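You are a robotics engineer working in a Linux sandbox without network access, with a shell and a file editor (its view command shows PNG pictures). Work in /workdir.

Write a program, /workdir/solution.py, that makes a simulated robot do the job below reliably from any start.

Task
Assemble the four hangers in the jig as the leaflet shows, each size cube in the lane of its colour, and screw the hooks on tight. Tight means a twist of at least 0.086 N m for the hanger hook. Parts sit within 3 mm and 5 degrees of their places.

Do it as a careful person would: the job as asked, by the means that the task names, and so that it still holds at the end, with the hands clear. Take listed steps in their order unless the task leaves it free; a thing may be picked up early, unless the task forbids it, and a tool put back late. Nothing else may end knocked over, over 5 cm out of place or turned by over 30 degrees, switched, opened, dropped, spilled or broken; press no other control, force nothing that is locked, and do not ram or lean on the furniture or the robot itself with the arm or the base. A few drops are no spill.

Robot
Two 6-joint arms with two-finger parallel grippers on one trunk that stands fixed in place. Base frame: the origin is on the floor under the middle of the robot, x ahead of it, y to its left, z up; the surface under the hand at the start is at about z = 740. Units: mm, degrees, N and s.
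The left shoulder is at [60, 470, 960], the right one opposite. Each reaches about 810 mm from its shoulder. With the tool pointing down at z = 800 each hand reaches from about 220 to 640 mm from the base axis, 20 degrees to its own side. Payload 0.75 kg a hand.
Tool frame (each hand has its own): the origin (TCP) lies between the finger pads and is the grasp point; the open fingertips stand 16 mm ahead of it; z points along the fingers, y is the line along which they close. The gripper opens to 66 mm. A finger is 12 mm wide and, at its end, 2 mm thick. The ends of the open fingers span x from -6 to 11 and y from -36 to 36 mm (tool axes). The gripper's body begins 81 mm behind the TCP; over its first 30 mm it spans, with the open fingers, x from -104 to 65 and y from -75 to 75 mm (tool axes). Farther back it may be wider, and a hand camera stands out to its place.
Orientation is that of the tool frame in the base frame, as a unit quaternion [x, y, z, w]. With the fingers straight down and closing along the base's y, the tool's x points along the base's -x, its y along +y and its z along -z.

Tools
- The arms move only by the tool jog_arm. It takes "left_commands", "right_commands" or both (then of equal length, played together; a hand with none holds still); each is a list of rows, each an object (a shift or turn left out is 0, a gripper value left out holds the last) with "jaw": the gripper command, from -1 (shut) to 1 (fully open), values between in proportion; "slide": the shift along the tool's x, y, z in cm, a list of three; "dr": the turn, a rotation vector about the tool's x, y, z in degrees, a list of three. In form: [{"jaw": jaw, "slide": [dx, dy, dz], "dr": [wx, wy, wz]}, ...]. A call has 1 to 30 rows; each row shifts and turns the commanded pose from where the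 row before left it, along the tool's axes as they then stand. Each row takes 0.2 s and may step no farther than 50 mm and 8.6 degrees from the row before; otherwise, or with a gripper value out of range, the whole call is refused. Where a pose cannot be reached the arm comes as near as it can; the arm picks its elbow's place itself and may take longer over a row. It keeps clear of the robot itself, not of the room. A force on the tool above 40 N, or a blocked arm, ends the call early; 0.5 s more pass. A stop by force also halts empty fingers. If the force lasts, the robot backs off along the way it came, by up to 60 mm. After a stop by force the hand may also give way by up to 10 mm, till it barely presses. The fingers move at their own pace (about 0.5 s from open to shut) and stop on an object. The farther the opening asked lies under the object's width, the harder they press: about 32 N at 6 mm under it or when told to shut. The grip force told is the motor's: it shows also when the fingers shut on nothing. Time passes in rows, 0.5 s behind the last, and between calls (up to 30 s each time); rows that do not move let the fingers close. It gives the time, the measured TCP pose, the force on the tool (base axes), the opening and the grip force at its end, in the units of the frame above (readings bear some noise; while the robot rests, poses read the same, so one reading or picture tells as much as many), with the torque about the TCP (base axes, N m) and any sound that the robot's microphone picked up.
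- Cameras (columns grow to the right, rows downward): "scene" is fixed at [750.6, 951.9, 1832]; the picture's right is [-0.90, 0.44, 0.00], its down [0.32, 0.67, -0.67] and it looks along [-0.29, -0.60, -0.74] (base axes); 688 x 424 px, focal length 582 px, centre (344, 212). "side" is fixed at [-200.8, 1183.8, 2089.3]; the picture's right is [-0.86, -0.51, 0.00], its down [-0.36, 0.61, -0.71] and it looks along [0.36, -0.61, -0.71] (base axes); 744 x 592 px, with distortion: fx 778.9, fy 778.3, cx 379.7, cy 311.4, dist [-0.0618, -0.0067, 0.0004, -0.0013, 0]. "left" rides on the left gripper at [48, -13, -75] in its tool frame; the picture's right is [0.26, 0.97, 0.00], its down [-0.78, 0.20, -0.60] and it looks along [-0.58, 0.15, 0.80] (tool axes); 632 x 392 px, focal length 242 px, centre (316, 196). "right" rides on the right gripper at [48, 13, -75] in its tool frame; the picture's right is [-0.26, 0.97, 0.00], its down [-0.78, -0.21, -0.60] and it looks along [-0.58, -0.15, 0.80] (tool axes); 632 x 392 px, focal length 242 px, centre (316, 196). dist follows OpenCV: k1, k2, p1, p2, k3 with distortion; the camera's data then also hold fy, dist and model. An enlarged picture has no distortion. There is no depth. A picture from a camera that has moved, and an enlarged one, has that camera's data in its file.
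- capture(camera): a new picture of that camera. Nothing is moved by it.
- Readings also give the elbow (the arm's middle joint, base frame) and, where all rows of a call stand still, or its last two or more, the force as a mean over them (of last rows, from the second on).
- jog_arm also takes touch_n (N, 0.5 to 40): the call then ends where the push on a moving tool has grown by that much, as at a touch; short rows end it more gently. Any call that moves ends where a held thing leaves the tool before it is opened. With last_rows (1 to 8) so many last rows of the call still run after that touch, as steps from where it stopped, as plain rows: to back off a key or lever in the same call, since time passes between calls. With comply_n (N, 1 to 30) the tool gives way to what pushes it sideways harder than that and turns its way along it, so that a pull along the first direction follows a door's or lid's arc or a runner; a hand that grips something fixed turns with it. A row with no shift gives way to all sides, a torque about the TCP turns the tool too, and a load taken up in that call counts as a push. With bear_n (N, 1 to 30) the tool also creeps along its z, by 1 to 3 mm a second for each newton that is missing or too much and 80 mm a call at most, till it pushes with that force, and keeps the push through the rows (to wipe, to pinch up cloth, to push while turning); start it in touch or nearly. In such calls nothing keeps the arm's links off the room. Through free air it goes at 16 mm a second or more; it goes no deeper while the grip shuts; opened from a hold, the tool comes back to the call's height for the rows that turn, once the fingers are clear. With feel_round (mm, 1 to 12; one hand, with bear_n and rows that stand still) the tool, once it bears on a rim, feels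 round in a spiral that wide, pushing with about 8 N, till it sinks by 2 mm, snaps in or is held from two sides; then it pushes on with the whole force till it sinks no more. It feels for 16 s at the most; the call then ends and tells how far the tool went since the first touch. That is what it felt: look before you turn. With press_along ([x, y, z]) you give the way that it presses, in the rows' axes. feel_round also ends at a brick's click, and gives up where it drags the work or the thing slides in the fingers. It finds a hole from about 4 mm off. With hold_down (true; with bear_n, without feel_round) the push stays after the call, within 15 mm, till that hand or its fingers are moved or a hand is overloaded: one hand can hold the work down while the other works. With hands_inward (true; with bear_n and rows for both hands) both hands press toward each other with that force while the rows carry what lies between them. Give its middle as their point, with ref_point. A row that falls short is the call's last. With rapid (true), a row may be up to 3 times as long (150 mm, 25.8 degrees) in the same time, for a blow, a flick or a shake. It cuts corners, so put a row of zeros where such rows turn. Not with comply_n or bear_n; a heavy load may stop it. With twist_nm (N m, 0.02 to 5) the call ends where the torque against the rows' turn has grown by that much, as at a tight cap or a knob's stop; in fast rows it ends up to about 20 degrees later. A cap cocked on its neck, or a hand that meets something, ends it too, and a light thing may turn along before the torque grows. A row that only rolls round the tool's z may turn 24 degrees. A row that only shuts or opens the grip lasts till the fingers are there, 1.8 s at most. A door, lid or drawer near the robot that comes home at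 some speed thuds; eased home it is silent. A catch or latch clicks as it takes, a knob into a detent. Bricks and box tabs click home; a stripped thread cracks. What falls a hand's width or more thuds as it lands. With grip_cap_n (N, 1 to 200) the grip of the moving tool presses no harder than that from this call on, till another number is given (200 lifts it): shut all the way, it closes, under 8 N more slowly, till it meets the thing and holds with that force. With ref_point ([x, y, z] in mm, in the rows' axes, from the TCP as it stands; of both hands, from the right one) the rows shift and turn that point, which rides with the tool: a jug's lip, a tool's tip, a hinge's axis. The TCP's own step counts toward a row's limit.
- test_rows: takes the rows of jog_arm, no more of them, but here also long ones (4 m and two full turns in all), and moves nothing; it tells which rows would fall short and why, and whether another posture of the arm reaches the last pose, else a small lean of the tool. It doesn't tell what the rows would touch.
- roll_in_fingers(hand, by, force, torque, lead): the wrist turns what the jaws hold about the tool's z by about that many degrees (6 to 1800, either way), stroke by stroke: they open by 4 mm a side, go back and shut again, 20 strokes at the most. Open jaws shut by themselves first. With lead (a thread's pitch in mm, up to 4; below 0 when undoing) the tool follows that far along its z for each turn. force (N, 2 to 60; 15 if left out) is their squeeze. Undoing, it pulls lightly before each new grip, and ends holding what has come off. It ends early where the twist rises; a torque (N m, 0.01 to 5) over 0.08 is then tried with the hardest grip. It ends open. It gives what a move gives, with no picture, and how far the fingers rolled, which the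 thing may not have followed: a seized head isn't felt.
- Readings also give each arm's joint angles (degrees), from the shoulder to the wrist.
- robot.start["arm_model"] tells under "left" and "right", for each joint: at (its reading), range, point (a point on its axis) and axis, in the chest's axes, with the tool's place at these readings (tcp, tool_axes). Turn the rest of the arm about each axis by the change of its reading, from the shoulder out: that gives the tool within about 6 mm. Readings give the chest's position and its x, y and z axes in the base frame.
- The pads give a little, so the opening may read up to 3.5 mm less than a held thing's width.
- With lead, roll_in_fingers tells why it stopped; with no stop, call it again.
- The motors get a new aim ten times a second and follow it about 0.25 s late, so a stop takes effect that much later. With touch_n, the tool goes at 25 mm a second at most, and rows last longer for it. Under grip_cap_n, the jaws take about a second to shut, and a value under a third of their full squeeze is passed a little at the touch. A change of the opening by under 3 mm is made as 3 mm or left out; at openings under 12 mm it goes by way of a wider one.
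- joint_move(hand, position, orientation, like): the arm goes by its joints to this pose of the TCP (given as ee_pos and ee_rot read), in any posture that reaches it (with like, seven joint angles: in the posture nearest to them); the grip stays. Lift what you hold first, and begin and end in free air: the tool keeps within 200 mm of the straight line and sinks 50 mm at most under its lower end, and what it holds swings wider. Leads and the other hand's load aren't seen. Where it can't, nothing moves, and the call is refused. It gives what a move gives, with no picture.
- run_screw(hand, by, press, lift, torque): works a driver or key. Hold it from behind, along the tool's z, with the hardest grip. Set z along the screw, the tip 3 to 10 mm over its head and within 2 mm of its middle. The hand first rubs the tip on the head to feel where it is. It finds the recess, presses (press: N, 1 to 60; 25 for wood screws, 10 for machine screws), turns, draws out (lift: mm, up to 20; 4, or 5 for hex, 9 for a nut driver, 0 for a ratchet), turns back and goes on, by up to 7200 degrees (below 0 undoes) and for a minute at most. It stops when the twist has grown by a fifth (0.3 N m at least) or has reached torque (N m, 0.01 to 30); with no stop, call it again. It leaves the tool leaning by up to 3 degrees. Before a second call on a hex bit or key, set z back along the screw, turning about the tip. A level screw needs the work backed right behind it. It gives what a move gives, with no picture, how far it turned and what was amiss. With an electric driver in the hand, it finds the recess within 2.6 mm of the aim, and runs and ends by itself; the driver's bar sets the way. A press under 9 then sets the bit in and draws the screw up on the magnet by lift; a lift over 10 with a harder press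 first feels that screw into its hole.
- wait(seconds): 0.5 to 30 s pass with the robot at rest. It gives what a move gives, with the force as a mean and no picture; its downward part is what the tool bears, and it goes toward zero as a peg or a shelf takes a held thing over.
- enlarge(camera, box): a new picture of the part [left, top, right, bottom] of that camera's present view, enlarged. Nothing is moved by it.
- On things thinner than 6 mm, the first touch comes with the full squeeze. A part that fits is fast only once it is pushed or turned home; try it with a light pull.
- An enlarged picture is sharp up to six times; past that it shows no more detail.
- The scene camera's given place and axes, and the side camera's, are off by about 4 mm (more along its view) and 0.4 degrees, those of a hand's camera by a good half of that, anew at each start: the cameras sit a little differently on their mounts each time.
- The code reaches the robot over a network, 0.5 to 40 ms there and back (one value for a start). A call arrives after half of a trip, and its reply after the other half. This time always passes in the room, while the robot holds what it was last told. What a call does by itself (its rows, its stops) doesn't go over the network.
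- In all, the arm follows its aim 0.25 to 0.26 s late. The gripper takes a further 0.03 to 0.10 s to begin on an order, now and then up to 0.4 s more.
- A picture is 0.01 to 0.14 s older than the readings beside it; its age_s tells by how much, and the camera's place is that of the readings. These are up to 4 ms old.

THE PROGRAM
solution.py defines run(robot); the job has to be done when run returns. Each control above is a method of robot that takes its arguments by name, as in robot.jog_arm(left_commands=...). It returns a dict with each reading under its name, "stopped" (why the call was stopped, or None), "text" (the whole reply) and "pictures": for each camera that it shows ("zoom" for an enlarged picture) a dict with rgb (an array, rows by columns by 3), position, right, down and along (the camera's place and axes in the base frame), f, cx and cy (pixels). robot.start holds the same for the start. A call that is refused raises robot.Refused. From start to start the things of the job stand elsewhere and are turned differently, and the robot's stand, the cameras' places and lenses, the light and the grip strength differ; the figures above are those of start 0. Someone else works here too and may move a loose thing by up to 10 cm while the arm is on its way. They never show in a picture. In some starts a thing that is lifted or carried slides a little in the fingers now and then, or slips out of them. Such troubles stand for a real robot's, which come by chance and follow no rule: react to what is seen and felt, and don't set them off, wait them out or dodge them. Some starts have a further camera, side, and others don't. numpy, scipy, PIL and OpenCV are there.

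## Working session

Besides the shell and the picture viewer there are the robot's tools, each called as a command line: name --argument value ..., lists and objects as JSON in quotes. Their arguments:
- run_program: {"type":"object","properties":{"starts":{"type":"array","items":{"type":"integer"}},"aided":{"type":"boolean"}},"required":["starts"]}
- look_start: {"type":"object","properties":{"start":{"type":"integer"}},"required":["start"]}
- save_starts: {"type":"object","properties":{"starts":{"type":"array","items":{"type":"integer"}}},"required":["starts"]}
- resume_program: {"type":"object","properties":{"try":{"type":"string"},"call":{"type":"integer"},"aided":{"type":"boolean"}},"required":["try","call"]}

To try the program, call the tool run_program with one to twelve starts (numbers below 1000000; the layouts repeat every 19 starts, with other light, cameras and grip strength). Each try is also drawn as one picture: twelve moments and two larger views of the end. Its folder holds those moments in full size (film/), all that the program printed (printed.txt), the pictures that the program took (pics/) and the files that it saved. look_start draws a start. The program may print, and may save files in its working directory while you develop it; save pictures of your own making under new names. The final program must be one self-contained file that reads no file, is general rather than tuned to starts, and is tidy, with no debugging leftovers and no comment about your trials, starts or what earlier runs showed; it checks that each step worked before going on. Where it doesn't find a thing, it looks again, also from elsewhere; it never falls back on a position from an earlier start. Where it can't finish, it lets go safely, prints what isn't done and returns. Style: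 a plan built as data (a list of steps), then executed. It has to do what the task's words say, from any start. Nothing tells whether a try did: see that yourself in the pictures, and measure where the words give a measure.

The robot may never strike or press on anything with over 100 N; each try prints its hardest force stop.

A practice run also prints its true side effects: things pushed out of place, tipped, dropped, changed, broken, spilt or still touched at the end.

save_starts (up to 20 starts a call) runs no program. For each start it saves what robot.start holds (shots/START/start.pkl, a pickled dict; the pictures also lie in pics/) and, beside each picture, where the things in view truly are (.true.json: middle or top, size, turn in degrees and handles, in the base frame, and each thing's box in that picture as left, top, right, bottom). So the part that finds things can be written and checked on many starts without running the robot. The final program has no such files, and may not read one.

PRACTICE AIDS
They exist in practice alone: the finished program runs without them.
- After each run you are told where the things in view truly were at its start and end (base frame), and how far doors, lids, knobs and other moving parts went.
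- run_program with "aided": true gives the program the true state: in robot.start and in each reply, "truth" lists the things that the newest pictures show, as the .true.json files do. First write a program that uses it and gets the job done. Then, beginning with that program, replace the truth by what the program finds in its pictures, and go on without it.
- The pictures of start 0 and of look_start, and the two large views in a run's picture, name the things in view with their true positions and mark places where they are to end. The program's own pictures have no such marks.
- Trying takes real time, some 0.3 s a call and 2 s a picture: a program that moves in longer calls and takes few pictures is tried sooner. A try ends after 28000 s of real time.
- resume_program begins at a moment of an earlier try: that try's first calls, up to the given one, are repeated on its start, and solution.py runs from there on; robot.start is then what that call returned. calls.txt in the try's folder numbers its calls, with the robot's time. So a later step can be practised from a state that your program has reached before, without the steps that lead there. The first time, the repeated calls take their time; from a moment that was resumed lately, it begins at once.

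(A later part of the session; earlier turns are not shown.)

```bash
cd /workdir && cat src/10_geom.py | head -30; sed -n 60,228p src/20_arm.py
```

```text
import math
from contextlib import suppress
from dataclasses import dataclass, field
from functools import cached_property, lru_cache, partial
from itertools import islice, product
from typing import Callable

import cv2
import numpy as np
from scipy.ndimage import uniform_filter
from scipy.optimize import least_squares
from scipy.spatial.transform import Rotation

RAD = math.pi / 180
UP = np.array([0.0, 0.0, 1.0])


class Trouble(Exception):
    """A step did not work out; it may be tried again."""


class Hopeless(Exception):
    """There is no use in trying a step again."""


# ---------------------------------------------------------------- geometry

def rot_x(a):
    c, s = math.cos(a), math.sin(a)
    return np.array([[1, 0, 0], [0, c, -s], [0, s, c]])
        """The hand camera's pose in the tool frame."""
        return nudged(self.mount, self.errors[9:])

    def joints(self, T, limits=None):
        """The readings at which the tool truly has this pose, or None if they are beyond the limits."""
        low, high = (self.limits if limits is None else limits).T
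        w = T[:3, 3] - T[:3, 2] * self.hand - self.shoulder - self.errors[6:9]
        c = (w @ w - self.upper ** 2 - self.fore ** 2) / (2 * self.upper * self.fore)
        if abs(c) > 1:
            return None
        knee, heading = math.acos(c), math.atan2(w[1], w[0])
        lift = (math.atan2(math.hypot(w[0], w[1]), w[2])
                - math.atan2(self.fore * math.sin(knee), self.upper + self.fore * c))
        M = (rot_z(heading) @ rot_y(lift + knee)).T @ T[:3, :3]
        q = np.array([self.sense * heading, lift - self.bend, knee + self.bend,
                      self.sense * math.atan2(M[1, 2], M[0, 2]), math.acos(min(1.0, M[2, 2])),
                      self.sense * math.atan2(M[2, 1], -M[2, 0])]) - self.errors[:6]
        return q if np.all((q > low) & (q < high)) else None

    def posture(self, T):
        q = self.joints(T, self.range)
        if q is None:
            raise Trouble(f'the {self.side} arm does not reach')
        return q

    def bearing(self, point):
        return math.atan2(point[1] - self.shoulder[1], point[0] - self.shoulder[0])

    def slack(self, q):
        """How far the joints sag from their aim, and how far friction makes them trail it."""
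        lever = math.sin(q[1] + self.bend) + 0.6 * math.sin(q[1] + q[2])
        return (np.array([0, lever, 0.35, 0, 0.1, 0]) * RAD,
                np.array([0.17, 0.25 + 0.52 * lever, 0.38, 0.05, 0.08, 0]) * RAD)

    def note(self, reply):
        """Takes in a reply. The rounded joint angles are sharpened with the tool's and the elbow's readings."""
        read = {key[len(self.side) + 1:]: value for key, value in reply.items() if key.startswith(self.side)}
        rough = np.array(read['joint angles'])[self.JOINTS] * RAD
        axes = Rotation.from_quat(read['ee_rot']).as_matrix()

        def misfit(q):
            elbow, _, T = self.links(q)
            return np.r_[(q - rough) / (0.04 * RAD), (T[:3, 3] - read['ee_pos']) / 0.06,
                         (elbow - read['elbow']) / 0.15, rotvec(axes.T @ T[:3, :3]) / (0.05 * RAD)]

        self.q = rough - np.linalg.lstsq(slopes(misfit, rough), misfit(rough), rcond=None)[0]
        self.opening = read['finger_gap']
        self.force, self.moment = np.array(read['ft_force']), np.array(read['moment'])

    def rows(self, path):
        """Rows that take the joints along the path, with sag and friction allowed for."""
        rows = []
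        for q in path:
            sag, friction = self.slack(q)
            aim = q - sag + friction * np.clip((q - self.wish) / (0.04 * RAD), -1, 1) - self.drift
            length, angle = gap(self.links(self.aim)[2], self.links(aim)[2])
            for step in np.linspace(self.aim, aim, 2 + int(max(length / 45, angle / (8 * RAD))))[1:]:
                move = inv(self.links(self.aim)[2]) @ self.links(step)[2]
                rows.append({'slide': (move[:3, 3] / 10).tolist(), 'dr': (rotvec(move[:3, :3]) / RAD).tolist()})
                self.aim = step
            self.wish = np.array(q)
        return rows

    def play(self, rows, **options):
        for first in range(0, len(rows), 30):
            try:
                reply = self.robot.jog_arm(**{self.side + '_commands': rows[first:first + 30]}, **options)
                self.note(reply)
                fault = reply['stopped'] or 'slide' in rows[first] and 'out of reach' in reply['text'] and 'it fell short'
                if 'out of reach' in reply['text']: log('   SHORTFALL', [l for l in reply['text'].split('\n') if 'out of reach' in l], self.q / RAD)
            except self.robot.Refused as refusal:
                fault = str(refusal)
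            if fault:
                self.aim, self.wish = self.q - self.slack(self.q)[0], self.q.copy()
                self.slipped |= 'left the tool' in fault
                raise Trouble(f'the {self.side} arm was stopped: {fault}')

    def follow(self, path, learn=0.0, rest=0):
        """Moves along the path. In free air, a share of the miss is learnt for the next move."""
        self.wish = self.q.copy()
        self.play(self.rows(path) + [{}] * rest)
        self.drift += learn * (self.q - self.wish)

    def travel(self, path):
        self.drift[:] = 0
        self.follow(path, rest=2)

    def straight(self, start, goal, step=10.0):
        length, angle = gap(start, goal)
        return [self.posture(between(start, goal, share)) for share in eased(max(length / step, angle / (5 * RAD)))]

    def glide(self, goal, step=10.0, learn=0.0, rest=0):
        self.follow(self.straight(self.tcp, goal, step), learn, rest)

    def settle(self, goal, within=0.6, point=(0, 0, 0)):
        """Homes in on the goal, in free air, till a point of the tool frame is that near its place sideways."""
        for _ in range(4):
            self.glide(goal, learn=0.3)
            miss = apply(self.tcp, point) - apply(goal, point)
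            if np.linalg.norm(miss[:2]) < within and abs(miss[2]) < 2 * within:
                break

    def poise(self, goal):
        """Homes in on the goal, and takes the strain off the joints, so that the fingertips stay there when they are shaken."""
        self.settle(goal, 1.0, TIP)
        self.glide(self.tcp)

    def spin(self, angles, **options):
        """Rolls the last joint alone, by one angle a row. Tells whether it got there without a stop."""
        reply = self.robot.jog_arm(**{self.side + '_commands': [{'dr': [0, 0, a / RAD]} for a in angles]}, **options)
        self.note(reply)
        self.aim[5] += self.sense * sum(angles)
        if reply['stopped']:
            self.aim = self.q - self.slack(self.q)[0]
        return not reply['stopped']

    @property
    def twist(self):
        """The torque against a roll that does up a screw."""
        return -self.moment @ self.tcp[:3, 2]

    def jaws(self, opening, **options):
        self.play([{'jaw': float(np.clip(opening / 33 - 1, -1, 1))}], **options)

    def lifted(self, q, rise):
        """The joints for a hand that much higher, drawn in as far as the reach demands."""
        T = raised(self.tool(q), rise)
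        inward = -rot_z(self.bearing(T[:3, 3] - T[:3, 2] * self.hand))[:, 0]
        options = (self.joints(shifted(T, back * inward)) for back in range(0, 200, 10))
        return next((option for option in options if option is not None), None)

    def strain(self, q):
        """How awkward a posture is: zero in mid range, growing towards the limits and the stretched arm."""
        room = np.minimum(q - self.limits[:, 0], self.limits[:, 1] - q) / RAD
        return float((np.maximum(1 - room / [10, 12, 24, 50, 20, 25], 0) ** 2).sum())

    def points(self, T, opening=None):
        """Points on the hand at pose T: as it is, with what it holds; or else empty and that far open."""
        points = hand_points(round(self.opening if opening is None else opening))
        if opening is None and self.load:
            points = np.r_[points, apply(self.hold, part_points(self.load.kind))]
        return apply(T, points)

    def forearm(self, q):
        """A frame at the elbow, with its z towards the wrist."""
        elbow, wrist, _ = self.links(q + self.errors[:6])
        return pose(swing(UP, wrist - elbow), elbow + self.errors[6:9])

    def bulk(self, q):
        """Points on the forearm, the hand and what it holds."""
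        return np.r_[apply(self.forearm(q), self.fore_points), self.points(self.tool(q))]

    def fingers(self, T):
        return fixture(T, *finger_pieces(self.opening + 1.5 * bool(self.load)))

    def body(self):
        """The forearm and the hand as they stand."""
        return [fixture(self.forearm(self.q), box((-42, 42), (-42, 42), (0, self.fore + 40))), self.fingers(self.tcp),
                fixture(self.tcp, *[box(*spans) for spans in HAND_BOXES])]

    def carried(self):
        return [Thing(self.load.kind, self.tcp @ self.hold)] if self.load else []

    def reset_aim(self):
        """Tells the motors their aim outright, which rows alone cannot. Only in free air."""
        self.aim, self.drift = self.q - self.slack(self.q)[0], np.zeros(6)
        T = self.links(self.aim)[2]
        self.note(self.robot.joint_move(hand=self.side, position=T[:3, 3].tolist(),
                                        orientation=Rotation.from_matrix(T[:3, :3]).as_quat().tolist()))
```

```bash
cd /workdir && cat src/70_hands.py
```

```text
# ---------------------------------------------------------------- handling

FORK, PRISED = 5.0, 11.5        # the jaws' opening on a hook's wire; one at which the wire no longer lies along the pads
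TIGHT = 0.27                    # the twist to which hooks are done up, with room for the friction in the reading


class Hands:
    """Takes, sets down and screws on parts."""

    def __init__(self, cell, eyes):
        self.cell, self.eyes = cell, eyes
        self.turns = dict.fromkeys(COLOURS, 0.0)        # by which each lane's hook has been screwed on

    def come_to(self, arm, T, opening, hover):
        self.cell.make_room(arm)
        arm.jaws(opening)
        self.cell.travel(arm, arm.posture(backed(T, hover)))

    def withdraw(self, arm, distance, way=backed):
        """Draws the hand back, or up, that far, or as far as the arm reaches."""
        ends = [way(arm.tcp, share * distance) for share in (1, 0.85, 0.7, 0.4, 0)]
        arm.glide(next((T for T in ends if arm.joints(T, arm.range) is not None), arm.tcp), rest=1)

    def let_go(self, arm):
        part = arm.load
        with suppress(Trouble):
            arm.glide(arm.tcp)
        arm.jaws(arm.grip.opening)
        arm.load = None
        self.withdraw(arm, HANDLING[part.kind].hover)

    def give_up(self, arm):
        """Opens the hand where it is, and looks what has become of the part."""
        part = arm.load
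        part.pose = arm.tcp @ arm.hold
        try:
            self.let_go(arm)
        finally:
            if not arm.load:
                self.eyes.lose(part)

    def approach(self, leg, part):
        """Brings the open hand astride the part, if that still is where and how the leg expects it. Gives the pose aimed at."""
        arm, grip, giver = leg.arm, leg.grip, self.cell.other(leg.arm)
        part.pose = leg.start
        self.come_to(arm, part.pose @ grip.cant @ grip.pose, grip.opening, HANDLING[part.kind].hover)
        for doubt in (3, 1.2):
            turn = doubt * (0.5 if part.kind in ('bar', 'yoke') else 1.5)
            height, lean = (doubt, turn) if giver.load else (1, turn / 2) if part.astray else (0.7, 0.2)
            if not self.eyes.measure(arm, part, (doubt, doubt, height, lean, lean, turn)):
                self.withdraw(arm, 30)
                if not giver.load:
                    self.eyes.lose(part)
                raise Trouble(f'the {part.kind} was not where it had been')
            if gap(part.pose, leg.start)[1] > 45 * RAD:
                self.withdraw(arm, 30)
                raise Trouble(f'the {part.kind} lies another way round')
            T = part.pose @ grip.cant @ grip.pose
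            if doubt > 2:
                arm.glide(backed(T, 14), learn=0.5, rest=1)
        free = arm.force[2]
        arm.settle(T, 1.0, TIP)
        for _ in range(4):
            if arm.force[2] > free + 5:        # the fingertips have met the ground
                log('   touched', arm.force)
                T = raised(T, 1.3)
                arm.glide(T)
        return T

    def take(self, leg, part):
        """Takes the part: from the other hand, or from where it lies, and then it is lifted."""
        arm, grip, giver = leg.arm, leg.grip, self.cell.other(leg.arm)
        T = self.approach(leg, part)
        arm.jaws(0)
        found = arm.opening
        if found < 1.2 or abs(found - grip.width + 1) > (2.2 if grip.fine else 4.5):
            arm.jaws(grip.opening)
            self.withdraw(arm, HANDLING[part.kind].hover)
            if not giver.load:
                self.eyes.lose(part)
            raise Trouble(f'the jaws shut to {found:.0f} mm, not on the {part.kind}')
        arm.load, arm.grip, arm.source, arm.slipped = part, grip, None if giver.load else part.pose, False
        arm.grasp = arm.hold = shifted(inv(grip.pose), arm.tcp[:3, :3].T @ (T[:3, 3] - arm.tcp[:3, 3]) * (1, 0, 1))
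        if giver.load:
            self.let_go(giver)
            self.cell.park(giver)
        else:
            arm.glide(raised(arm.tcp, leg.rise), rest=1)
        if self.check(arm) > HANDLING[part.kind].slide or grip.fine and arm.opening < grip.width - 3.2:
            raise Trouble(f'the {part.kind} has slid in the fingers')

    def check(self, arm):
        """Makes sure of the held part. Tells how far it has slid in the fingers."""
        part = arm.load
        if arm.opening < (7 if part.kind in ('yoke', 'cube') else 1.2) or arm.slipped:
            self.give_up(arm)
            raise Trouble(f'the {part.kind} slipped out of the fingers')
        self.eyes.check_hold(arm)
        return math.dist(apply(inv(arm.grasp), PADS), apply(inv(arm.hold), PADS))

    def miss(self, arm, goal):
        """Where the held part's leading point is, from where it is at the goal."""
        lead = HANDLING[arm.load.kind].lead
        return apply(arm.tcp @ arm.hold, lead) - apply(goal, lead)

    def lower(self, arm, goal, height):
        """Aims the held part that far above the goal; tells how far above it the part has got."""
        arm.glide(raised(goal, height) @ inv(arm.hold), step=6)
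        return self.miss(arm, goal)[2]

    def touch(self, arm, goal, spot, depth):
        """Brings the held part down at a spot, to that depth below its entry at most.

        Tells where it came down, and where it has slid to from there."""
        how, trial = HANDLING[arm.load.kind], shifted(goal, spot)
        arm.settle(raised(trial, how.entry + 3.5) @ inv(arm.hold), how.play, apply(arm.hold, how.lead))
        aimed = self.miss(arm, goal)
        self.lower(arm, trial, how.entry - depth)
        reached = self.miss(arm, goal) - how.entry * UP
        log('   peck', spot[:2], aimed[:2], reached, arm.force)
        return np.r_[aimed[:2], reached[2]], reached

    def thread(self, arm, goal):
        """Feels the held part onto a stud, by light touches at the likeliest spots. Gives the goal as felt, or None.

        A hook drops by little, so the height of the stud's tip is felt first, with a touch on either side of its middle."""
        how, hook = HANDLING[arm.load.kind], arm.load.kind == 'hook'
        ahead = unit((goal[:3, 3] - (arm.tcp @ arm.lens)[:3, 3]) * (1, 1, 0))
        spots = area((-4, -4), (4.1, 4.1), 0.25)
        prior = (1 + (spots @ ahead / 1.5) ** 2 + (spots @ np.cross(UP, ahead) / 1.1) ** 2) ** -1.5

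        def fitting(offsets):
            return np.exp(-(np.linalg.norm(offsets[..., :2], axis=-1) / (1.3 * how.play)) ** 4)

        def touch(spot, depth):
            if touches:
                arm.glide(raised(arm.tcp, max(rim, touches[-1][2]) + 4.5 - touches[-1][2]))
            touches.extend(self.touch(arm, goal, spot, depth))
            return max(rim, touches[-1][2])

        touches, rim, chances = [], -2.5 if hook else -1.2, fitting(spots[:, None] - spots)
        for side in (-1, 1) if hook else ():
            rim = touch(4 * side * self.cell.jig.pose[:3, 1], 3)
        for _ in range(6):
            odds = prior * np.prod([0.4 + fitting(spots - old) if old[2] < rim - 1.9 else 1 - 0.75 * fitting(spots - old)
                                    for old in touches], axis=0)
            rim = touch(spots[np.argmax(chances @ odds)], 4.7 - rim)
            if touches[-1][2] < rim - 1.9:
                return shifted(goal, touches[-1] * (1, 1, 0) + hook * (rim + THREAD) * UP)
        return None

    def sink(self, arm, goal, floor=-7):
        """Lowers the held part step by step, till it rests on something. Tells how far above the goal it has got."""
        height, stalls, free = self.miss(arm, goal)[2], 0, max(arm.force[2], 0)
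        while stalls < 3 and height > floor:
            before, target = height, max(height - 9, min(height - 4, max(floor - 1.5, -3))) - 2 * stalls
            height = self.lower(arm, goal, target)
            if height < 12 or height > target + 3:
                log('   down', round(target, 1), self.miss(arm, goal), arm.force)
            push = arm.force[2] - free
            if height < 1.5 and (height > target + 1.8 or push > 8) or height > target + 6 and push > 2.5:
                break
            stalls += before - height < 2
        return height

    def seated(self, arm, goal):
        """Lowers the held part, and tells whether it comes to rest at the goal."""
        height = self.sink(arm, goal)
        if height > 2.6:
            self.lower(arm, goal, height)
            self.check(arm)
            height = self.miss(arm, goal)[2]
            log('   SHORT', self.miss(arm, goal))
        return -(2.5 if arm.load.kind == 'hook' else 7) < height < 2.6

    def wiggle(self, arm, goal, top, depth, size):
        """Lowers the held part from that height above the goal, to and fro, so that its ends find their slots."""
        count = 10 * round(depth / 5)
        steps = zip(np.arange(1, count + 1) * math.pi / 5, np.linspace(top, top - depth, count))
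        path = [goal @ pose(rot_z(size * RAD * math.sin(1.5 * t)), (0, 2 * size * math.sin(t), height)) for t, height in steps]
        arm.follow([arm.posture(T @ inv(arm.hold)) for T in path], rest=1)

    def work_in(self, arm, goal):
        """Works a yoke down its stud and into the slots. Tells whether it got to the goal.

        An end that catches tilts the yoke, so later tries lean it either way."""
        rim = BLOCK_TOP - BAR_TOP
        self.sink(arm, goal, rim + 5)
        for pitch, size in ((0, 1), (1.5, 1.3), (-1.5, 1.3), (0, 2), (3, 1.5), (-3, 1.5)):
            leaning = goal @ pose(p=46 * UP) @ pose(rot_x(pitch * RAD)) @ pose(p=-46 * UP)
            top = max(self.miss(arm, goal)[2], rim + 3)
            if self.miss(arm, goal)[2] < rim:
                arm.glide(raised(leaning, top + 2) @ inv(arm.hold), step=6)
            self.wiggle(arm, leaning, top, 10, size)
            log('   wiggle', pitch, size, self.miss(arm, goal))
            if self.seated(arm, goal):
                return True
        return False

    def slot_in(self, arm, goal):
        """Lowers a bar into the jig's slots, while the other hand watches. Tells whether it got to the goal."""
        jig = self.cell.jig
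        place = inv(jig.pose) @ goal

        def end_heights():
            return apply(inv(jig.pose @ place) @ arm.tcp @ arm.hold, [(0, -125, 0), (0, 125, 0)])[:, 2]

        for _ in range(3):
            self.check(arm)
            arm.glide(raised(arm.tcp, BLOCK_TOP + 12 - end_heights().min()), rest=2)
            self.eyes.watch(arm)
            arm.settle(raised(jig.pose @ place, BLOCK_TOP + 6) @ inv(arm.hold), 0.8, arm.hold[:3, 3])
            self.wiggle(arm, jig.pose @ place, BLOCK_TOP + 5, 16, 1)
            self.eyes.watch(arm)
            near, far = end_heights()
            log('   half', near, far)
            if max(near, far) < BLOCK_TOP - 4.2 and abs(near - far) < 4 and -7 < self.sink(arm, jig.pose @ place) < 2.6:
                return True
            log('   STUCK')
            place = place @ pose(p=(0, np.clip(0.4 * (near - far), -1.2, 1.2), 0))        # away from the end that caught
            self.lift_clear(arm, jig.pose @ place)
        return False

    def mount(self, arm, goal, hanger):
        """Sets the held part down at the goal: a bar in its slots, anything else on the stud of the hanger."""
        part, how = arm.load, HANDLING[arm.load.kind]
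        self.cell.travel(arm, arm.posture(raised(goal, how.entry + HEADROOM) @ inv(arm.hold)))
        for _ in range(3 if hanger else 1):
            if self.stud_on(arm, goal, hanger) if hanger else self.slot_in(arm, goal):
                part.pose = goal
                self.let_go(arm)
                return
            self.lift_clear(arm, goal)
        raise Trouble(f'the {part.kind} does not go into its place')

    def stud_on(self, arm, goal, hanger):
        """Lowers the held part over the hanger's stud. Tells whether it got to the goal."""
        kind = arm.load.kind
        self.check(arm)
        goal = shifted(goal, self.eyes.measure_stud(arm, hanger))
        arm.glide(raised(goal, HANDLING[kind].entry + 8) @ inv(arm.hold), learn=0.5, rest=1)
        self.check(arm)
        goal = self.thread(arm, goal)
        return goal is not None and (self.work_in if kind == 'yoke' else self.seated)(arm, goal)

    def lift_clear(self, arm, goal):
        """Lifts the held part straight up, off the stud or out of the slots."""
        rise = HANDLING[arm.load.kind].entry + HEADROOM - self.miss(arm, goal)[2]
        self.withdraw(arm, max(rise, 0), raised)

    def set_down(self, arm, goal):
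        """Sets the held part down at the goal, or on whatever stops it above there."""
        part = arm.load
        if np.linalg.norm(self.miss(arm, goal)[:2]) > 20 or gap(arm.tcp @ arm.hold, goal)[1] > 30 * RAD:
            self.cell.travel(arm, arm.posture(raised(goal, LIFT + HEADROOM) @ inv(arm.hold)))
            self.check(arm)
        arm.settle(raised(goal, np.clip(self.miss(arm, goal)[2], 5, 18)) @ inv(arm.hold))
        if self.sink(arm, goal) > 2.6:
            self.check(arm)
            goal = arm.tcp @ arm.hold
        part.pose = goal
        self.let_go(arm)

    def hold_out(self, arm, goal):
        """Holds the part out for the other hand."""
        self.cell.travel(arm, arm.posture(goal @ arm.grip.pose))
        self.check(arm)
        arm.load.pose = arm.tcp @ arm.hold

    def put_back(self, arm):
        """Sets the held part down where it was taken from, or else on free ground; a hook never on its peg."""
        part, cell = arm.load, self.cell
        cell.make_room(arm)
        arm.play([{}])
        self.check(arm)
        part.pose = arm.tcp @ arm.hold
        back = arm.source is not None and (part.kind != 'hook' or part.astray)
        if back and np.linalg.norm(part.place[:2] - arm.source[:2, 3]) < 20:
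            return self.set_down(arm, arm.source)
        if cell.scenery(part).clearance(apply(part.pose, part_points(part.kind)), 8) < 7:
            self.withdraw(arm, cell.way_out(part), raised)
        held, room = Grip(inv(arm.hold), arm.grip.width, arm.grip.opening), cell.scenery(part)
        for goals in ([arm.source] * back, [T @ A for T in resting_places(cell, part) for A in HANDLING[part.kind].alike]):
            goal = grip_cost(arm, held, goals, LIFT + HEADROOM, HANDLING[part.kind].hover, room, part.pose)[1]
            if goal is not None:
                part.astray |= goal is not arm.source
                return self.set_down(arm, goal)
        raise Trouble(f'there is no place to put the {part.kind}')

    def put_down(self, arm):
        """Lowers the held part onto whatever lies under it, and leaves it there."""
        T = arm.tcp @ arm.hold
        with suppress(Trouble):
            self.sink(arm, raised(T, TABLE_Z - apply(T, part_points(arm.load.kind))[:, 2].min()))
        self.give_up(arm)

    def swing_jig(self, arm, pivot, angle):
        """Slides the jig round a pivot, holding it by the end that is nearer to the arm."""
        jig = self.cell.jig
        end = np.sign(apply(inv(jig.pose), arm.shoulder)[1])
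        goal, room = turned_about(jig.pose, pivot, angle), self.cell.scenery(jig)

        def cost(G):
            return abs(G[0, 3]) / 100 + sum(reach_cost(arm, T @ G, backed(T @ G, 50)) + squeeze_cost(room, T @ G, 46, 50)
                                            for T in (jig.pose, goal))

        T = jig.pose @ min((astride((x, 119 * end, 16), hand_axes(heading, tilt), 4) for x in (-70, 0, 70)
                            for heading in (0, math.pi) for tilt in degrees(0, 40, 10)), key=cost)
        self.come_to(arm, T, 46, 50)
        arm.glide(backed(T, 12), learn=0.5)
        arm.settle(T, 0.7, TIP)
        arm.jaws(0)
        log('   jig grip', arm.opening)
        start = arm.tcp
        try:
            arm.follow([arm.posture(turned_about(start, pivot, share * angle)) for share in eased(12)], rest=2)
            self.cell.move_jig(arm.tcp @ inv(start) @ jig.pose)
        finally:
            arm.glide(arm.tcp)
            arm.jaws(46)
            self.withdraw(arm, 50)

    def roll(self, arm, angle, **options):
        """Rolls the last joint alone. Tells whether it got there unhindered."""
        count = math.ceil(abs(angle) / (20 * RAD))
        return arm.spin([angle / count] * count, **options)

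    def sunk(self, lane):
        return min(self.turns[lane] * PITCH, THREAD)

    def fork(self, arm, hook, least):
        """Brings the open hand astride the hook's loop, at a roll above the least one.

        Gives heading, tilt and roll; None if no hook is there."""
        cost, heading, tilt = fork_stance(arm, loop_top(hook), self.cell.scenery(hook))
        if cost == math.inf:
            raise Trouble('there is no room to turn the hook')

        def roll_at_wire():
            wire = hand_axes(heading, tilt).T @ hook.pose[:3, 0]
            return least + (math.atan2(wire[1], wire[0]) - least) % math.pi

        for _ in range(3):
            roll = roll_at_wire()
            self.come_to(arm, fork_pose(loop_top(hook), heading, tilt, roll), 40, 35)
            log('   fork', round(cost, 2), round(heading / RAD), round(tilt / RAD), round(roll / RAD))
            if not self.eyes.measure_hook(arm, hook):
                return None
            turn = wrap(roll_at_wire() - roll, math.pi)
            if abs(turn) < 12 * RAD:
                arm.poise(fork_pose(loop_top(hook), heading, tilt, roll + turn))
                return heading, tilt, roll + turn
        raise Trouble('the hook is not to be made out')

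    def unfork(self, arm):
        arm.jaws(66)
        self.withdraw(arm, 35)

    def note_turn(self, arm, hook, lane, angle):
        """Takes note that the hook has been screwed on by an angle, up to where the fork stands."""
        seat = raised(hook.pose, self.sunk(lane))
        self.turns[lane] += angle / (2 * math.pi)
        hook.pose = flat_pose(seat[:3, 3] - self.sunk(lane) * UP, math.atan2(-arm.tcp[0, 1], arm.tcp[1, 1]))

    def pull_tight(self, arm):
        """Turns on in small steps for as long as the twist keeps rising. Gives the greatest twist."""
        twists = []
        while len(twists) < 7 and not (twists and twists[-1] > TIGHT or len(twists) > 3 and twists[-1] < 0.1):
            arm.spin([7 * RAD, 0, 0])
            twists.append(arm.twist)
            log('     tighten', round(arm.q[5] / RAD), round(arm.twist, 2), arm.opening)
        return max(twists)

    def strokes(self, arm, hook, lane, heading, tilt, roll):
        """Turns the hook on, half a turn at a stroke, till it is tight or the fork loses it. Tells whether it is tight."""
        for stroke in range(16):
            arm.jaws(FORK)
            if arm.opening > PRISED:
                log('   CROSSWISE', arm.opening)
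                break
            start = arm.q[5]
            free = self.roll(arm, math.pi / 2 - roll, twist_nm=0.12)
            if not free or stroke > 12:
                log('   stroke', stroke, free, round(arm.q[5] / RAD), round(arm.twist, 2), arm.opening, arm.force)
            twist = 0 if free and arm.twist < 0.12 else self.pull_tight(arm)
            roll += (arm.q[5] - start) * arm.sense
            self.note_turn(arm, hook, lane, (arm.q[5] - start) * arm.sense)
            if twist > 0.17:
                log('   turns', round(self.turns[lane], 2), 'twist', round(twist, 2))
                return twist > TIGHT and arm.opening < PRISED
            arm.jaws(66)
            T = fork_pose(loop_top(hook), heading, tilt, roll)
            if math.dist(apply(arm.tcp, TIP), apply(T, TIP)) > 2.7:
                log('     drift', stroke, apply(arm.tcp, TIP) - apply(T, TIP))
                arm.poise(T)
            log('     at', stroke, apply(arm.tcp, TIP) - apply(T, TIP))
            if roll > math.pi / 2 - 0.2:
                self.roll(arm, -math.pi)
                roll -= math.pi
        return False

    def screw(self, arm, hook, lane):
        """Spins the hook down and pulls it tight, with the fingers as a fork on its loop. Tells whether the hook was there."""
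        for _ in range(4):
            if not (stance := self.fork(arm, hook, -115 * RAD)):
                return False
            try:
                tight = self.strokes(arm, hook, lane, *stance)
            finally:
                self.unfork(arm)
            if tight and self.sunk(lane) < 0.85 * THREAD:
                raise Trouble('the hook sticks before it is down')
            if tight:
                return True
            log('   AGAIN')
        raise Trouble('the hook does not get tight')

    def slacken(self, arm, hook, lane):
        """Undoes the hook by a quarter of a turn, which frees the cube under it."""
        if self.fork(arm, hook, -45 * RAD):
            try:
                arm.jaws(FORK)
                arm.spin([-10 * RAD] * 9)
                self.note_turn(arm, hook, lane, -90 * RAD)
            finally:
                self.unfork(arm)

    def square(self, cube, angle):
        """Turns a cube on its stud to that angle from its ideal pose, by a pinch from the side."""
        arm, T = side_pinch(self.cell.arms, cube.pose @ pose(rot_z(angle)), self.cell.scenery(cube))
        self.come_to(arm, T @ pose(p=-60 * UP), 27, 0)
        seen = Thing('cube', cube.pose, cube.colour)
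        self.eyes.measure(arm, seen, (1.5, 1.5, 0.7, 0.3, 0.3, 6), cube)
        T = shifted(T, seen.place - cube.place)
        arm.glide(T @ pose(p=-16 * UP), learn=0.5, rest=1)
        arm.settle(T, 0.8, TIP)
        arm.jaws(0)
        log('   pinch', arm.side, T[:3, 2], arm.opening)
        arm.jaws(27)
        arm.glide(T @ pose(p=-60 * UP), rest=1)
```

```bash
cd /workdir && cat src/65_eyes.py
```

```text
# ---------------------------------------------------------------- looking

PADS = TIP - 5 * UP         # where a part lies between the fingers, in the tool frame
CLOSE_UPS = {'bar': ((0, 0, 70), 70), 'yoke': ((0, 0, 52), 55), 'cube': ((0, 0, 0), 40), 'hook': ((0, 0, 14), 48)}


def among(point, places):
    return np.linalg.norm(places - point, axis=1).min() < 15


def neighbours(part):
    """The poses of the parts that would stand next to this one in its rack."""
    step = np.array([0, 68, 0] if part.kind == 'hook' else [55, 0, 0])
    return [part.pose @ pose(p=side * step) for side in (-1, 1)]


def squared(grip, hold, up):
    """A frame between the pads, with its z against the way that the part would slide; and the hold, set square to the pads."""
    if grip.stem:
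        up = unit(hold[:3, 2] * (1, 0, 1))
        turn = swing(hold[:3, 2], up)
    else:
        turn = swing(hold[:3, :3] @ grip.pose[:3, 1], np.array([0.0, 1.0, 0.0]))
    return pose(rot_y(math.atan2(up[0], up[2])), PADS), pose(turn, PADS - turn @ PADS) @ hold


def solid(part):
    """The pieces of a part that show whichever way up it is."""
    return part.pieces[:1] if part.kind == 'cube' else part.pieces


def look_alikes(kind, T):
    """The pose, and those that are easily mistaken for it."""
    return [T @ A for A in spins(2 if kind == 'hook' else 1)]


def shown(fit, part):
    """Whether enough of the outline is found for the part to be there."""
    return fit.share > {'bar': 0.48, 'yoke': 0.39, 'cube': 0.36, 'hook': 0.46}[part.kind] and fit.agreeing > 15


def refit(part, starts, stands, spread):
    """The best fit of the part to some views, each with its screens, from any of the starts; and the pose that it gives.

    The spread is in level axes through the part's origin."""
    found = []
    for T in starts:
        level = flat_pose(T[:3, 3], 0)
        fit = track([Sight(view, level, screens) for view, screens in stands], [piece.moved(inv(level) @ T) for piece in solid(part)], spread)
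        found.append((fit, nudged(level, fit.nudge) @ inv(level) @ T))
    return max(found, key=lambda pair: pair[0].agreeing - 0.4 * pair[0].sought)


class Eyes:
    """Finds and measures things with the cameras on the hands."""

    def __init__(self, cell):
        self.cell = cell

    def screens(self, arm, *but):
        """What may hide a thing from the arm's camera."""
        return self.cell.around(arm, self.cell.unknown, *but) + ([] if arm.load in but else arm.carried())

    def pictures(self, arm, kind, T):
        point, span = CLOSE_UPS[kind]
        return [look(arm, apply(T, point), span)] + ([] if kind == 'cube' else [look(arm)])

    def tour(self, arm, options, marks, count, but=None, axis=np.zeros(3)):
        """Visits some of the postures: each time the one that shows the most marks, or shows them from a new side.

        With an axis, only the sides round that axis count."""
        frame, fingers = View(arm.whole_view, arm.lens), Obstacles([arm.fingers(np.eye(4))])
        room, sights, rays = Obstacles(self.screens(arm, *[but] * bool(but))), [], []
        for T in map(arm.tool, options):
            local, eye = apply(inv(T), marks), apply(T, frame.eye)
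            sights.append((frame.shows(frame.project(local), 15) & ~fingers.hide(frame.eye, local) & ~room.hide(eye, marks))
                         * ramp(np.linalg.norm(marks - eye, axis=1), 520, 300))
            rays.append(unit((marks - eye) @ (np.eye(3) - np.outer(axis, axis))))
        worth = np.array(sights)
        while count and worth.sum() > 0:
            best = int(np.argmax(worth.sum(1) / (5 + np.linalg.norm(options - arm.q, axis=1))))
            worth[best] = 0
            try:
                path = self.cell.route(arm, options[best])
            except Trouble:
                continue
            log('   tour', len(options), round(sights[best].mean(), 2), apply(arm.tool(options[best]), frame.eye))
            worth *= 1 - sights[best] * (1 - 0.55 * ramp(np.linalg.norm(rays - rays[best], axis=2), 0.2, 0.9))
            count -= 1
            arm.travel(path)
            yield

    def scout(self, arm, low, high, count):
        """Pictures of a patch of the table."""
        cell = self.cell
        cell.make_room(arm)
        arm.jaws(66)
        options = cell.free_views(arm, [q for target in cell.ground(area(low + 40, high, 90)) for q in viewpoints(
            arm, target, (0,), (0, 18, 36), (-40, 0, 40), (290,))])
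        for _ in self.tour(arm, options, cell.ground(area(low, high, 30)) + 12 * UP, count):
            yield look(arm)

    def vacant(self, points):
        """Which of the points are clear of all that is known."""
        return self.cell.scenery(self.cell.unknown).distances(points) > 3

    def spot(self, arm, views, kind, colour, places):
        """The parts of that kind that the views show and that are not known yet."""
        if kind == 'cube':
            yield from self.spot_cubes(arm, views[-1], colour, places)
            return
        (line, _), _, _, height = SKELETONS[kind]
        guesses = [T for thing in self.cell.things if thing.kind == kind for T in neighbours(thing)]
        guesses += islice(scan(views, kind, places[self.vacant(places + height * UP)]), 8)
        while guesses:
            T = guesses.pop(0)
            if among(T[:3, 3], places) and self.vacant(apply(T, line[abs(line[:, 1]) < 85])).all():
                part = Thing(kind, T)
                fit, part.pose = refit(part, look_alikes(kind, T), [(view, self.screens(arm)) for view in views],
                                       (3, 4, 1, 0.3, 0.3, 8 if kind == 'hook' else 2.5))
                if fit.share > 0.5:
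                    log('   spot', kind, T[:3, 3], round(fit.share, 2), fit.sought)
                if fit.share > 0.57 and fit.agreeing > 30:
                    guesses[:0] = neighbours(part)
                    yield part

    def spot_cubes(self, arm, view, colour, places):
        tried = []
        for middle, size in blobs(view, colour, TRAY_Z + 8):
            for _ in range(2):
                middle = view.hit(view.project(middle), self.cell.ground(middle[None])[0, 2] + 8)
            if (150 < size < 900 and all(np.linalg.norm(middle - other) > 10 for other in tried) and len(tried) < 4
                    and among(middle, places) and self.vacant(middle[None] + 9 * UP)[0]):
                tried.append(middle)
                T = measure_cube(look(arm, middle, 45), colour, middle, self.screens(arm))
                log('   spot cube', colour, middle, size, T is not None and T[:3, 2])
                if T is not None:
                    yield Thing('cube', T, colour)

    def search(self, arm, wanted, low, high, count):
        """Looks over a patch of the table for parts, given by kind and colour. Those found leave the list and are given."""
        low, high = np.array(low, float), np.array(high, float)
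        places, views, found = self.cell.ground(area(low, high, 3)), [], []
        for view in self.scout(arm, low, high, count) if wanted else ():
            views.append(view)
            for kind, colour in dict.fromkeys(wanted):
                for part in islice(self.spot(arm, views[-4:], kind, colour, places), wanted.count((kind, colour))):
                    wanted.remove((kind, colour))
                    found.append(part)
                    self.cell.things.append(part)
            if not wanted:
                break
        return found

    def survey(self):
        """Finds the parts: the bars and cubes with the left arm, the yokes and hooks with the right one."""
        cell, side = self.cell, self.cell.jig.place[1]
        cell.things = [thing for thing in cell.things if thing.kind in ('fixture', 'jig')]
        bars = self.search(cell.left, [('bar', '')] * 4, (300, side + 130), (690, side + 470), 6)
        if len(bars) < 4:
            raise Trouble('not all bars are to be seen')
        middle = np.mean([bar.place for bar in bars], axis=0) * (1, 1, 0)
        cell.bench = Thing('bench', flat_pose(middle, np.median([wrap(yaw_of(bar.pose), math.pi) for bar in bars])))
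        cell.things.append(cell.bench)
        wanted = [('cube', colour) for colour in COLOURS]
        self.search(cell.left, wanted, (210, side + 130), (740, 560), 8)
        others = [('yoke', '')] * 4
        yokes = self.search(cell.right, others, *apply(cell.bench.pose, [(-110, -735, 0), (110, -480, 0)])[:, :2], 8)
        if len(yokes) == 4:
            way = middle - np.mean([yoke.place for yoke in yokes], axis=0)
            cell.bench.pose = flat_pose(middle, math.atan2(-way[0], way[1]))
        others += [('hook', '')] * 4
        self.search(cell.right, others, *apply(cell.bench.pose, [(-210, -745, 0), (-110, -470, 0)])[:, :2], 8)
        if cell.unknown in cell.things:
            cell.things.remove(cell.unknown)
        log('bench', middle, yaw_of(cell.bench.pose) / RAD, 'missing', wanted + others)

    def examine(self, part):
        """Looks closely at what may be a part that lies anyhow, and corrects its pose. Tells whether it is that part."""
        cell, inner = self.cell, np.concatenate(list(cores(part.kind, part.colour).values()))
        points = apply(part.pose, inner)
        middle, span = points.mean(0), 1.1 * np.linalg.norm(np.ptp(points, axis=0)) + 28
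        options = {arm: list(viewpoints(arm, middle, (-50, -25, 0, 25, 50), (0, 20, 40), (-50, 0, 50), (190, 250))) for arm in cell.arms}
        arm = max(cell.arms, key=lambda arm: len(options[arm]))
        cell.make_room(arm)
        arm.jaws(66)
        clear = [q for q in cell.free_views(arm, options[arm]) if Obstacles([part]).clearance(arm.bulk(q)) > 35]
        stands = [(look(arm, middle, span), self.screens(arm)) for _ in self.tour(arm, clear, points, 3)]
        starts = look_alikes(part.kind, part.pose)
        if part.kind == 'cube':
            starts += [flat_pose(part.place, yaw) for yaw in degrees(0, 60, 30)]
        if part.kind == 'bar':
            starts += [part.pose @ pose(p=6 * UP) @ pose(rot_y(roll)) @ pose(p=-6 * UP) for roll in degrees(15, 345, 15)]
        for doubt in (3, 1):
            starts = [T for T in starts if cell.floors().clearance(apply(T, inner)) > -2 - doubt]
            if len(stands) < 2 or not starts:
                return False
            turn = doubt * {'cube': 3, 'hook': 2}.get(part.kind, 1.3)
            fit, part.pose = refit(part, starts, stands, (doubt, doubt, doubt, turn, turn, turn))
            starts = [part.pose]
        log('   examine', part.kind, part.place, part.pose[:3, 2], round(fit.share, 2), fit.sought)
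        if part.kind == 'cube':
            views = [view for view, _ in stands]
            part.pose = way_up(views, part.pose, part.colour)
            log('     faces', [round(face_score(view, part.pose, part.colour), 2) for view in views], part.pose[:3, 2])
            if not coloured(views, part.pose, part.colour) or max(face_score(view, part.pose, part.colour) for view in views) < 0.55:
                return False
        return fit.share > (0.47 if part.kind == 'hook' else 0.55) and fit.agreeing > (40 if part.kind == 'cube' else 110)

    def find_stray(self, views, kind, colour, low, high):
        """Looks for an unknown part of that kind in the views of a patch of the table. Tells whether it has been found."""
        cell, rated = self.cell, []
        known = cell.backdrop()
        for T in stray_poses(views, known, cell.floors(), kind, colour, np.r_[low - 60, TABLE_Z - 4], np.r_[high + 60, 900]):
            part, turn = Thing(kind, T, colour, astray=True), 3 if kind in ('bar', 'yoke') else 6
            fit, part.pose = refit(part, [T], [(view, known) for view in views], (3, 3, 3, turn, turn, turn))
            log('   stray', kind, part.place, round(fit.share, 2), fit.sought)
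            rated += [(fit.agreeing - 0.4 * fit.sought, part)] * (fit.share > 0.4)
        for _, part in sorted(rated, key=lambda pair: -pair[0])[:3]:
            if self.examine(part):
                cell.things.append(part)
                return True
        return False

    def gone(self, views):
        """Forgets the loose parts that the views should show but do not, and gives their kinds and colours."""
        missed = []
        for part in self.cell.loose():
            screens = [thing for thing in self.cell.backdrop() if thing is not part]
            fit, _ = refit(part, [part.pose], [(view, screens) for view in views], (1.5, 1.5, 1, 1, 1, 1))
            if fit.sought > 80:
                log('   still there', part.kind, round(fit.share, 2), fit.sought)
            if fit.sought > 80 and fit.share < 0.42:
                self.cell.things.remove(part)
                seen = Thing(part.kind, part.pose, part.colour, astray=True)
                if self.examine(seen):
                    self.cell.things.append(part if np.all(gap(seen.pose, part.pose) < np.array([5, 8 * RAD])) else seen)
                else:
                    missed.append((part.kind, part.colour))
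        return missed

    def seek(self, kind, colour, near):
        """Looks for a part round the place where it was last, then in the jig, then all over. Tells whether it is found."""
        cell, views, wanted = self.cell, [], [(kind, colour)]
        arms = sorted(cell.arms, key=lambda arm: np.linalg.norm(arm.shoulder - near))
        patches = [(arms[0], near[:2] - 130, near[:2] + 130, 6), (arms[0], near[:2] - 220, near[:2] + 220, 7)]
        patches += [(arm, cell.jig.place[:2] - 140, cell.jig.place[:2] + 140, 5) for arm in arms]
        patches += [(arm, *np.sort([(215, a), (740, b)] * np.array([1, np.sign(arm.shoulder[1])]), axis=0), 6)
                    for arm in arms for a, b in ((-60, 260), (240, 595))]
        for arm, low, high, count in patches:
            low, high = np.clip([low, high], (215, -600), (760, 600))
            fresh = list(self.scout(arm, low, high, count))
            wanted += self.gone(fresh) if fresh and not views else []
            views += fresh
            wanted = [sort for sort in wanted if not (fresh and self.find_stray(views[-10:], *sort, low, high))]
            if (kind, colour) not in wanted:
                return True
        log('   NOT FOUND', kind, colour)
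        return False

    def lose(self, part):
        """Forgets a part that is not where it was, and looks for it."""
        self.cell.things.remove(part)
        self.seek(part.kind, part.colour, part.place)

    def measure(self, arm, part, spread, *but):
        """Corrects the pose of a part that lies still, from where the arm is. Tells whether the part is there."""
        views, screens = self.pictures(arm, part.kind, part.pose), self.screens(arm, part, *but)
        fit, T = refit(part, look_alikes(part.kind, part.pose), [(view, screens) for view in views], spread)
        log('   measure', part.kind, fit.nudge[:3], fit.nudge[3:] / RAD, round(fit.share, 2), fit.sought, 'FLIP' * bool(gap(T, part.pose)[1] > 2))
        if not shown(fit, part) or part.colour and not coloured(views, T, part.colour):
            return False
        part.pose = way_up(views, T, part.colour) if part.kind == 'cube' else T
        return True

    def measure_hook(self, arm, hook):
        """Corrects the pose of a hook on its stud, however it is turned. Tells whether the hook is there."""
        stands = [(view, self.screens(arm, hook)) for view in self.pictures(arm, 'hook', hook.pose)]
        T = refit(fixture(hook.pose, *hook.pieces[:2]), [hook.pose], stands, (2.5, 2.5, 1, 0.3, 0.3, 0.1))[1]
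        fit, T = refit(hook, [T @ A for A in spins(18)], stands, (0.7, 0.7, 0.7, 1, 1, 8))
        log('   hook seen', T[:3, 3] - hook.place, round(wrap(yaw_of(T) - yaw_of(hook.pose)) / RAD), round(fit.share, 2), fit.sought)
        if fit.share > 0.55:
            hook.pose = flat_pose(T[:3, 3], yaw_of(T))
        return fit.share > 0.55

    def stays(self, arm, part, hanger):
        """Whether a part is still where it has just been fitted. A yoke's outline merges with that of its bar."""
        under = [hanger['bar']] if part.kind == 'yoke' else []
        whole = fixture(part.pose, *solid(part), *[piece.moved(inv(part.pose) @ bar.pose) for bar in under for piece in bar.pieces])
        stands = [(view, self.screens(arm, part, *under)) for view in self.pictures(arm, part.kind, part.pose)]
        fit, T = refit(whole, [part.pose], stands, (2.1, 2.1, 1.5, 1.5, 1.5, 2))
        log('   stays', part.kind, fit.nudge[:3], fit.nudge[3:] / RAD, round(fit.share, 2), fit.sought)
        return shown(fit, part) and all(abs(T[:3, 3] - part.place) < (9, 9, 5.5))

    def skew(self, cube):
        """By how much a fitted cube is turned from square, as seen from above past its hook."""
        cell, starts, angles = self.cell, [cube.pose @ pose(rot_z(angle)) for angle in degrees(-36, 36, 12)], []
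        for arm in reversed(cell.arms):
            cell.make_room(arm)
            arm.jaws(66)
            options = cell.free_views(arm, viewpoints(arm, cube.place, range(-40, 41, 20), (10, 22, 34), (-50, 0, 50), (190, 240)))
            for _ in self.tour(arm, options, apply(cube.pose, ring(11, 8, 8)), 4, cube):
                fit, T = refit(cube, starts, [(look(arm, cube.place, 40), self.screens(arm, cube))], (2, 2, 1, 0.5, 0.5, 5))
                angles += [wrap(yaw_of(T) - yaw_of(cell.jig.pose), math.pi / 2)] * (fit.share > 0.5 and fit.agreeing > 30)
                log('   skew', round(wrap(yaw_of(T) - yaw_of(self.cell.jig.pose), math.pi / 2) / RAD, 1), round(fit.share, 2), fit.sought)
                if len(angles) == 2 and np.ptp(angles) < 1.5 * RAD:
                    break
            if len(angles) > 1:
                return np.median(angles)
        raise Trouble('the cube is not to be seen under its hook')

    def check_hold(self, arm):
        """Measures how the part lies in the fingers: as it was taken, or slid down by more or less."""
        part, grip = arm.load, arm.grip
        views, screens = self.pictures(arm, part.kind, arm.tcp @ arm.hold), self.screens(arm, part)

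        def trial(hold, drop, across, down, turn):
            frame, hold = squared(grip, hold, arm.tcp[2, :3])
            local = raised(inv(frame) @ hold, -drop)
            spread = np.array([across, 0.45, down, 0.5, turn, 4 if grip.stem else 0.5]) + (not grip.fine) * np.array([1, 0.5, 1, 3, 2, 4])
            fit = track([Sight(view, arm.tcp @ frame, screens) for view in views], [piece.moved(local) for piece in part.pieces], spread)
            return fit, nudged(frame, fit.nudge) @ local

        still = trial(arm.grasp, 0, 0.7, 0.7, 0.7)
        slides = [trial(arm.grasp, *guess) for guess in ((4, 1, 3, 3), (11, 1.5, 3.5, 5), (19, 2, 3.5, 7))]
        if gap(arm.grasp, arm.hold)[0] > 3:
            slides.append(trial(arm.hold, 0, 1.5, 2, 3))
        slid = max(slides, key=lambda pair: pair[0].score)
        fit, hold = slid if slid[0].score > still[0].score + 0.08 else still
        log('   hold', part.kind, (inv(arm.grasp) @ hold)[:3, 3], rotvec((inv(arm.grasp) @ hold)[:3, :3]) / RAD, round(still[0].share, 2), round(slid[0].share, 2), fit.sought, arm.opening, 'SLID' * (fit is slid[0]))
        if fit.share > 0.42:
            arm.hold = hold

    def sight_jig(self, arm, view, T):
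        """Where the view shows the jig, if that is near T; else None."""
        jig, mounted = self.cell.jig, self.cell.mounted()
        for kinds, spread in (((Sight,), (5, 5, 3, 0.2, 0.2, 1.5)), ((Sight, LabelSight), (1.5, 1.5, 1.5, 0.2, 0.2, 0.5))):
            screens = self.screens(arm, jig, *mounted) + [fixture(T, *jig.pieces[1:])]
            screens += [Thing(part.kind, T @ inv(jig.pose) @ part.pose) for part in mounted]
            fit = track([kind(view, T, screens) for kind in kinds], PATCHES, spread)
            T = nudged(T, fit.nudge)
        log('   jig seen', (inv(jig.pose) @ T)[:3, 3], rotvec((inv(jig.pose) @ T)[:3, :3]) / RAD, round(fit.share, 2), fit.sought)
        return T if fit.share > 0.6 and fit.agreeing > 40 else None

    def watch(self, arm):
        """Has the idle hand's camera tell how the held bar stands to the jig, and corrects the hold by that."""
        cell, jig, part = self.cell, self.cell.jig, arm.load
        idle, T = cell.other(arm), arm.tcp @ arm.hold
        ends = apply(T, [(0, y, 8) for y in (-122, 122)])
        marks = np.r_[np.tile(ends, (4, 1)), apply(T, [(0, 0, 20), (0, 0, 40)]),
                      apply(jig.pose, [(x + 15, y, 2) for x in LANES.values() for y in (-60, 35, 85)])]
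        idle.jaws(66)
        options = cell.free_views(idle, viewpoints(idle, (T[:3, 3] + jig.place) / 2, range(-60, 76, 15), (30, 42, 54),
                                                   (-50, -20, 20, 50), (230, 280, 330)), 45)
        stands = []
        for _ in self.tour(idle, options, marks, 4, part, T[:3, 1]):
            whole = look(idle)
            seen = self.sight_jig(idle, whole, jig.pose)
            if seen is not None:
                screens = self.screens(idle, part)
                middle = fixture(T, box((-15, 15), (-100, 100), (-8, 20)))
                stands.append((seen, [(whole, screens)] + [(look(idle, end, 80), screens + [middle])
                                                           for end in ends if whole.shows(whole.project(end), 10)]))
            if len(stands) == 2:
                break
        else:
            raise Trouble('the jig is not to be seen')
        cell.move_jig(between(stands[0][0], stands[1][0], 0.5))
        sights = [Sight(view, seen @ inv(jig.pose) @ T, screens) for seen, views in stands for view, screens in views]
        for spread in ((3, 3, 3, 1.5, 1.5, 1.5), (7, 7, 8, 3, 7, 3)):
            fit = track(sights, part.pieces, spread, 96)
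            log('   watch', fit.nudge[:3], fit.nudge[3:] / RAD, round(fit.share, 2), fit.sought)
            if fit.share > 0.5:
                arm.hold = nudged(arm.hold, fit.nudge)
                return
        raise Trouble('the bar is not to be seen over the jig')

    def measure_stud(self, arm, hanger):
        """How the stud's tip is displaced from where it is thought to be, seen past the held part from two sides."""
        bar, cube = hanger['bar'], hanger.get('cube')
        tip, above, frame = raised(bar.pose, STUD_TOP), arm.tcp, View(arm.whole_view, arm.lens)
        carried, room = Obstacles([arm.fingers(np.eye(4)), Thing(arm.load.kind, arm.hold)]), self.cell.obstacles(arm)
        marks = apply(tip, np.r_[ring(5, 1, 8), ring(5, -8, 8)])
        stands = [T for step in product(range(-48, 49, 8), range(-48, 49, 8), (2, 18)) for T in [shifted(above, step)]
                  if frame.shows(frame.project(local := apply(inv(T), marks)), 20).all() and not carried.hide(frame.eye, local).any()
                  and arm.joints(T) is not None and room.clearance(arm.points(T), 6) >= 6]
        if not stands:
            raise Trouble('the stud is hidden')
        rays = unit(tip[:3, 3] - np.array([apply(T, frame.eye) for T in stands]))
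        ways = np.array([gap(T, above)[0] for T in stands])
        merits = np.minimum(abs(np.cross(rays[:, None], rays)[..., 2]), 0.24) - 0.002 * (ways[:, None] + ways)
        views = []
        for index in divmod(int(merits.argmax()), len(stands)):
            arm.glide(stands[index], step=14, rest=2)
            views.append((look(arm, tip[:3, 3] - 9 * UP, 36), self.screens(arm, bar, cube)))
        log('   pair', len(stands), round(merits.max(), 2), ways[list(divmod(int(merits.argmax()), len(stands)))])
        start, doubts = tip, (2, 5)
        if cube:
            fit = track([Sight(view, cube.pose, screens) for view, screens in views], cube.pieces[:1], (3, 3, 1.5, 0.3, 0.3, 4))
            log('   cube under', fit.nudge[:3], fit.nudge[3:] / RAD, round(fit.share, 2), fit.sought)
            if fit.share > 0.4:
                start, doubts = shifted(tip, cube.pose[:3, :3] @ fit.nudge[:3]), (0.6, 2)
        stud = [rod((0, 0, -24), (0, 0, -10), 2.5), bar.pieces[-1].moved(pose(p=-STUD_TOP * UP))]
        sights = [Sight(view, start, screens + [cube] * bool(cube)) for view, screens in views]
        for doubt in doubts:
            fit = track(sights, stud, (doubt, doubt, 0.8, 1, 1, 0.01))
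            log('   stud', fit.nudge[:3], fit.nudge[3:] / RAD, round(fit.share, 2), fit.sought, len(sights))
            if fit.share > 0.4:
                return nudged(start, fit.nudge)[:3, 3] - tip[:3, 3]
        raise Trouble('the stud is not to be seen')

    def measure_jig(self):
        """Finds the jig anew, in case it has moved: two views have to agree."""
        cell, jig, found = self.cell, self.cell.jig, []
        for arm in sorted(cell.arms, key=lambda arm: np.linalg.norm(arm.shoulder - jig.place)):
            middle = apply(jig.pose, (0, 40, 0))[:2]
            for view in self.scout(arm, middle - 125, middle + 125, 5):
                T = self.sight_jig(arm, view, match_jig(view, jig.pose))
                for other in found if T is not None else ():
                    if gap(T, other)[0] < 6:
                        cell.move_jig(between(T, other, 0.5))
                        log('   jig', jig.place, yaw_of(jig.pose) / RAD)
                        return
                found += [T] * (T is not None)
        raise Trouble('the jig is not to be seen')
```

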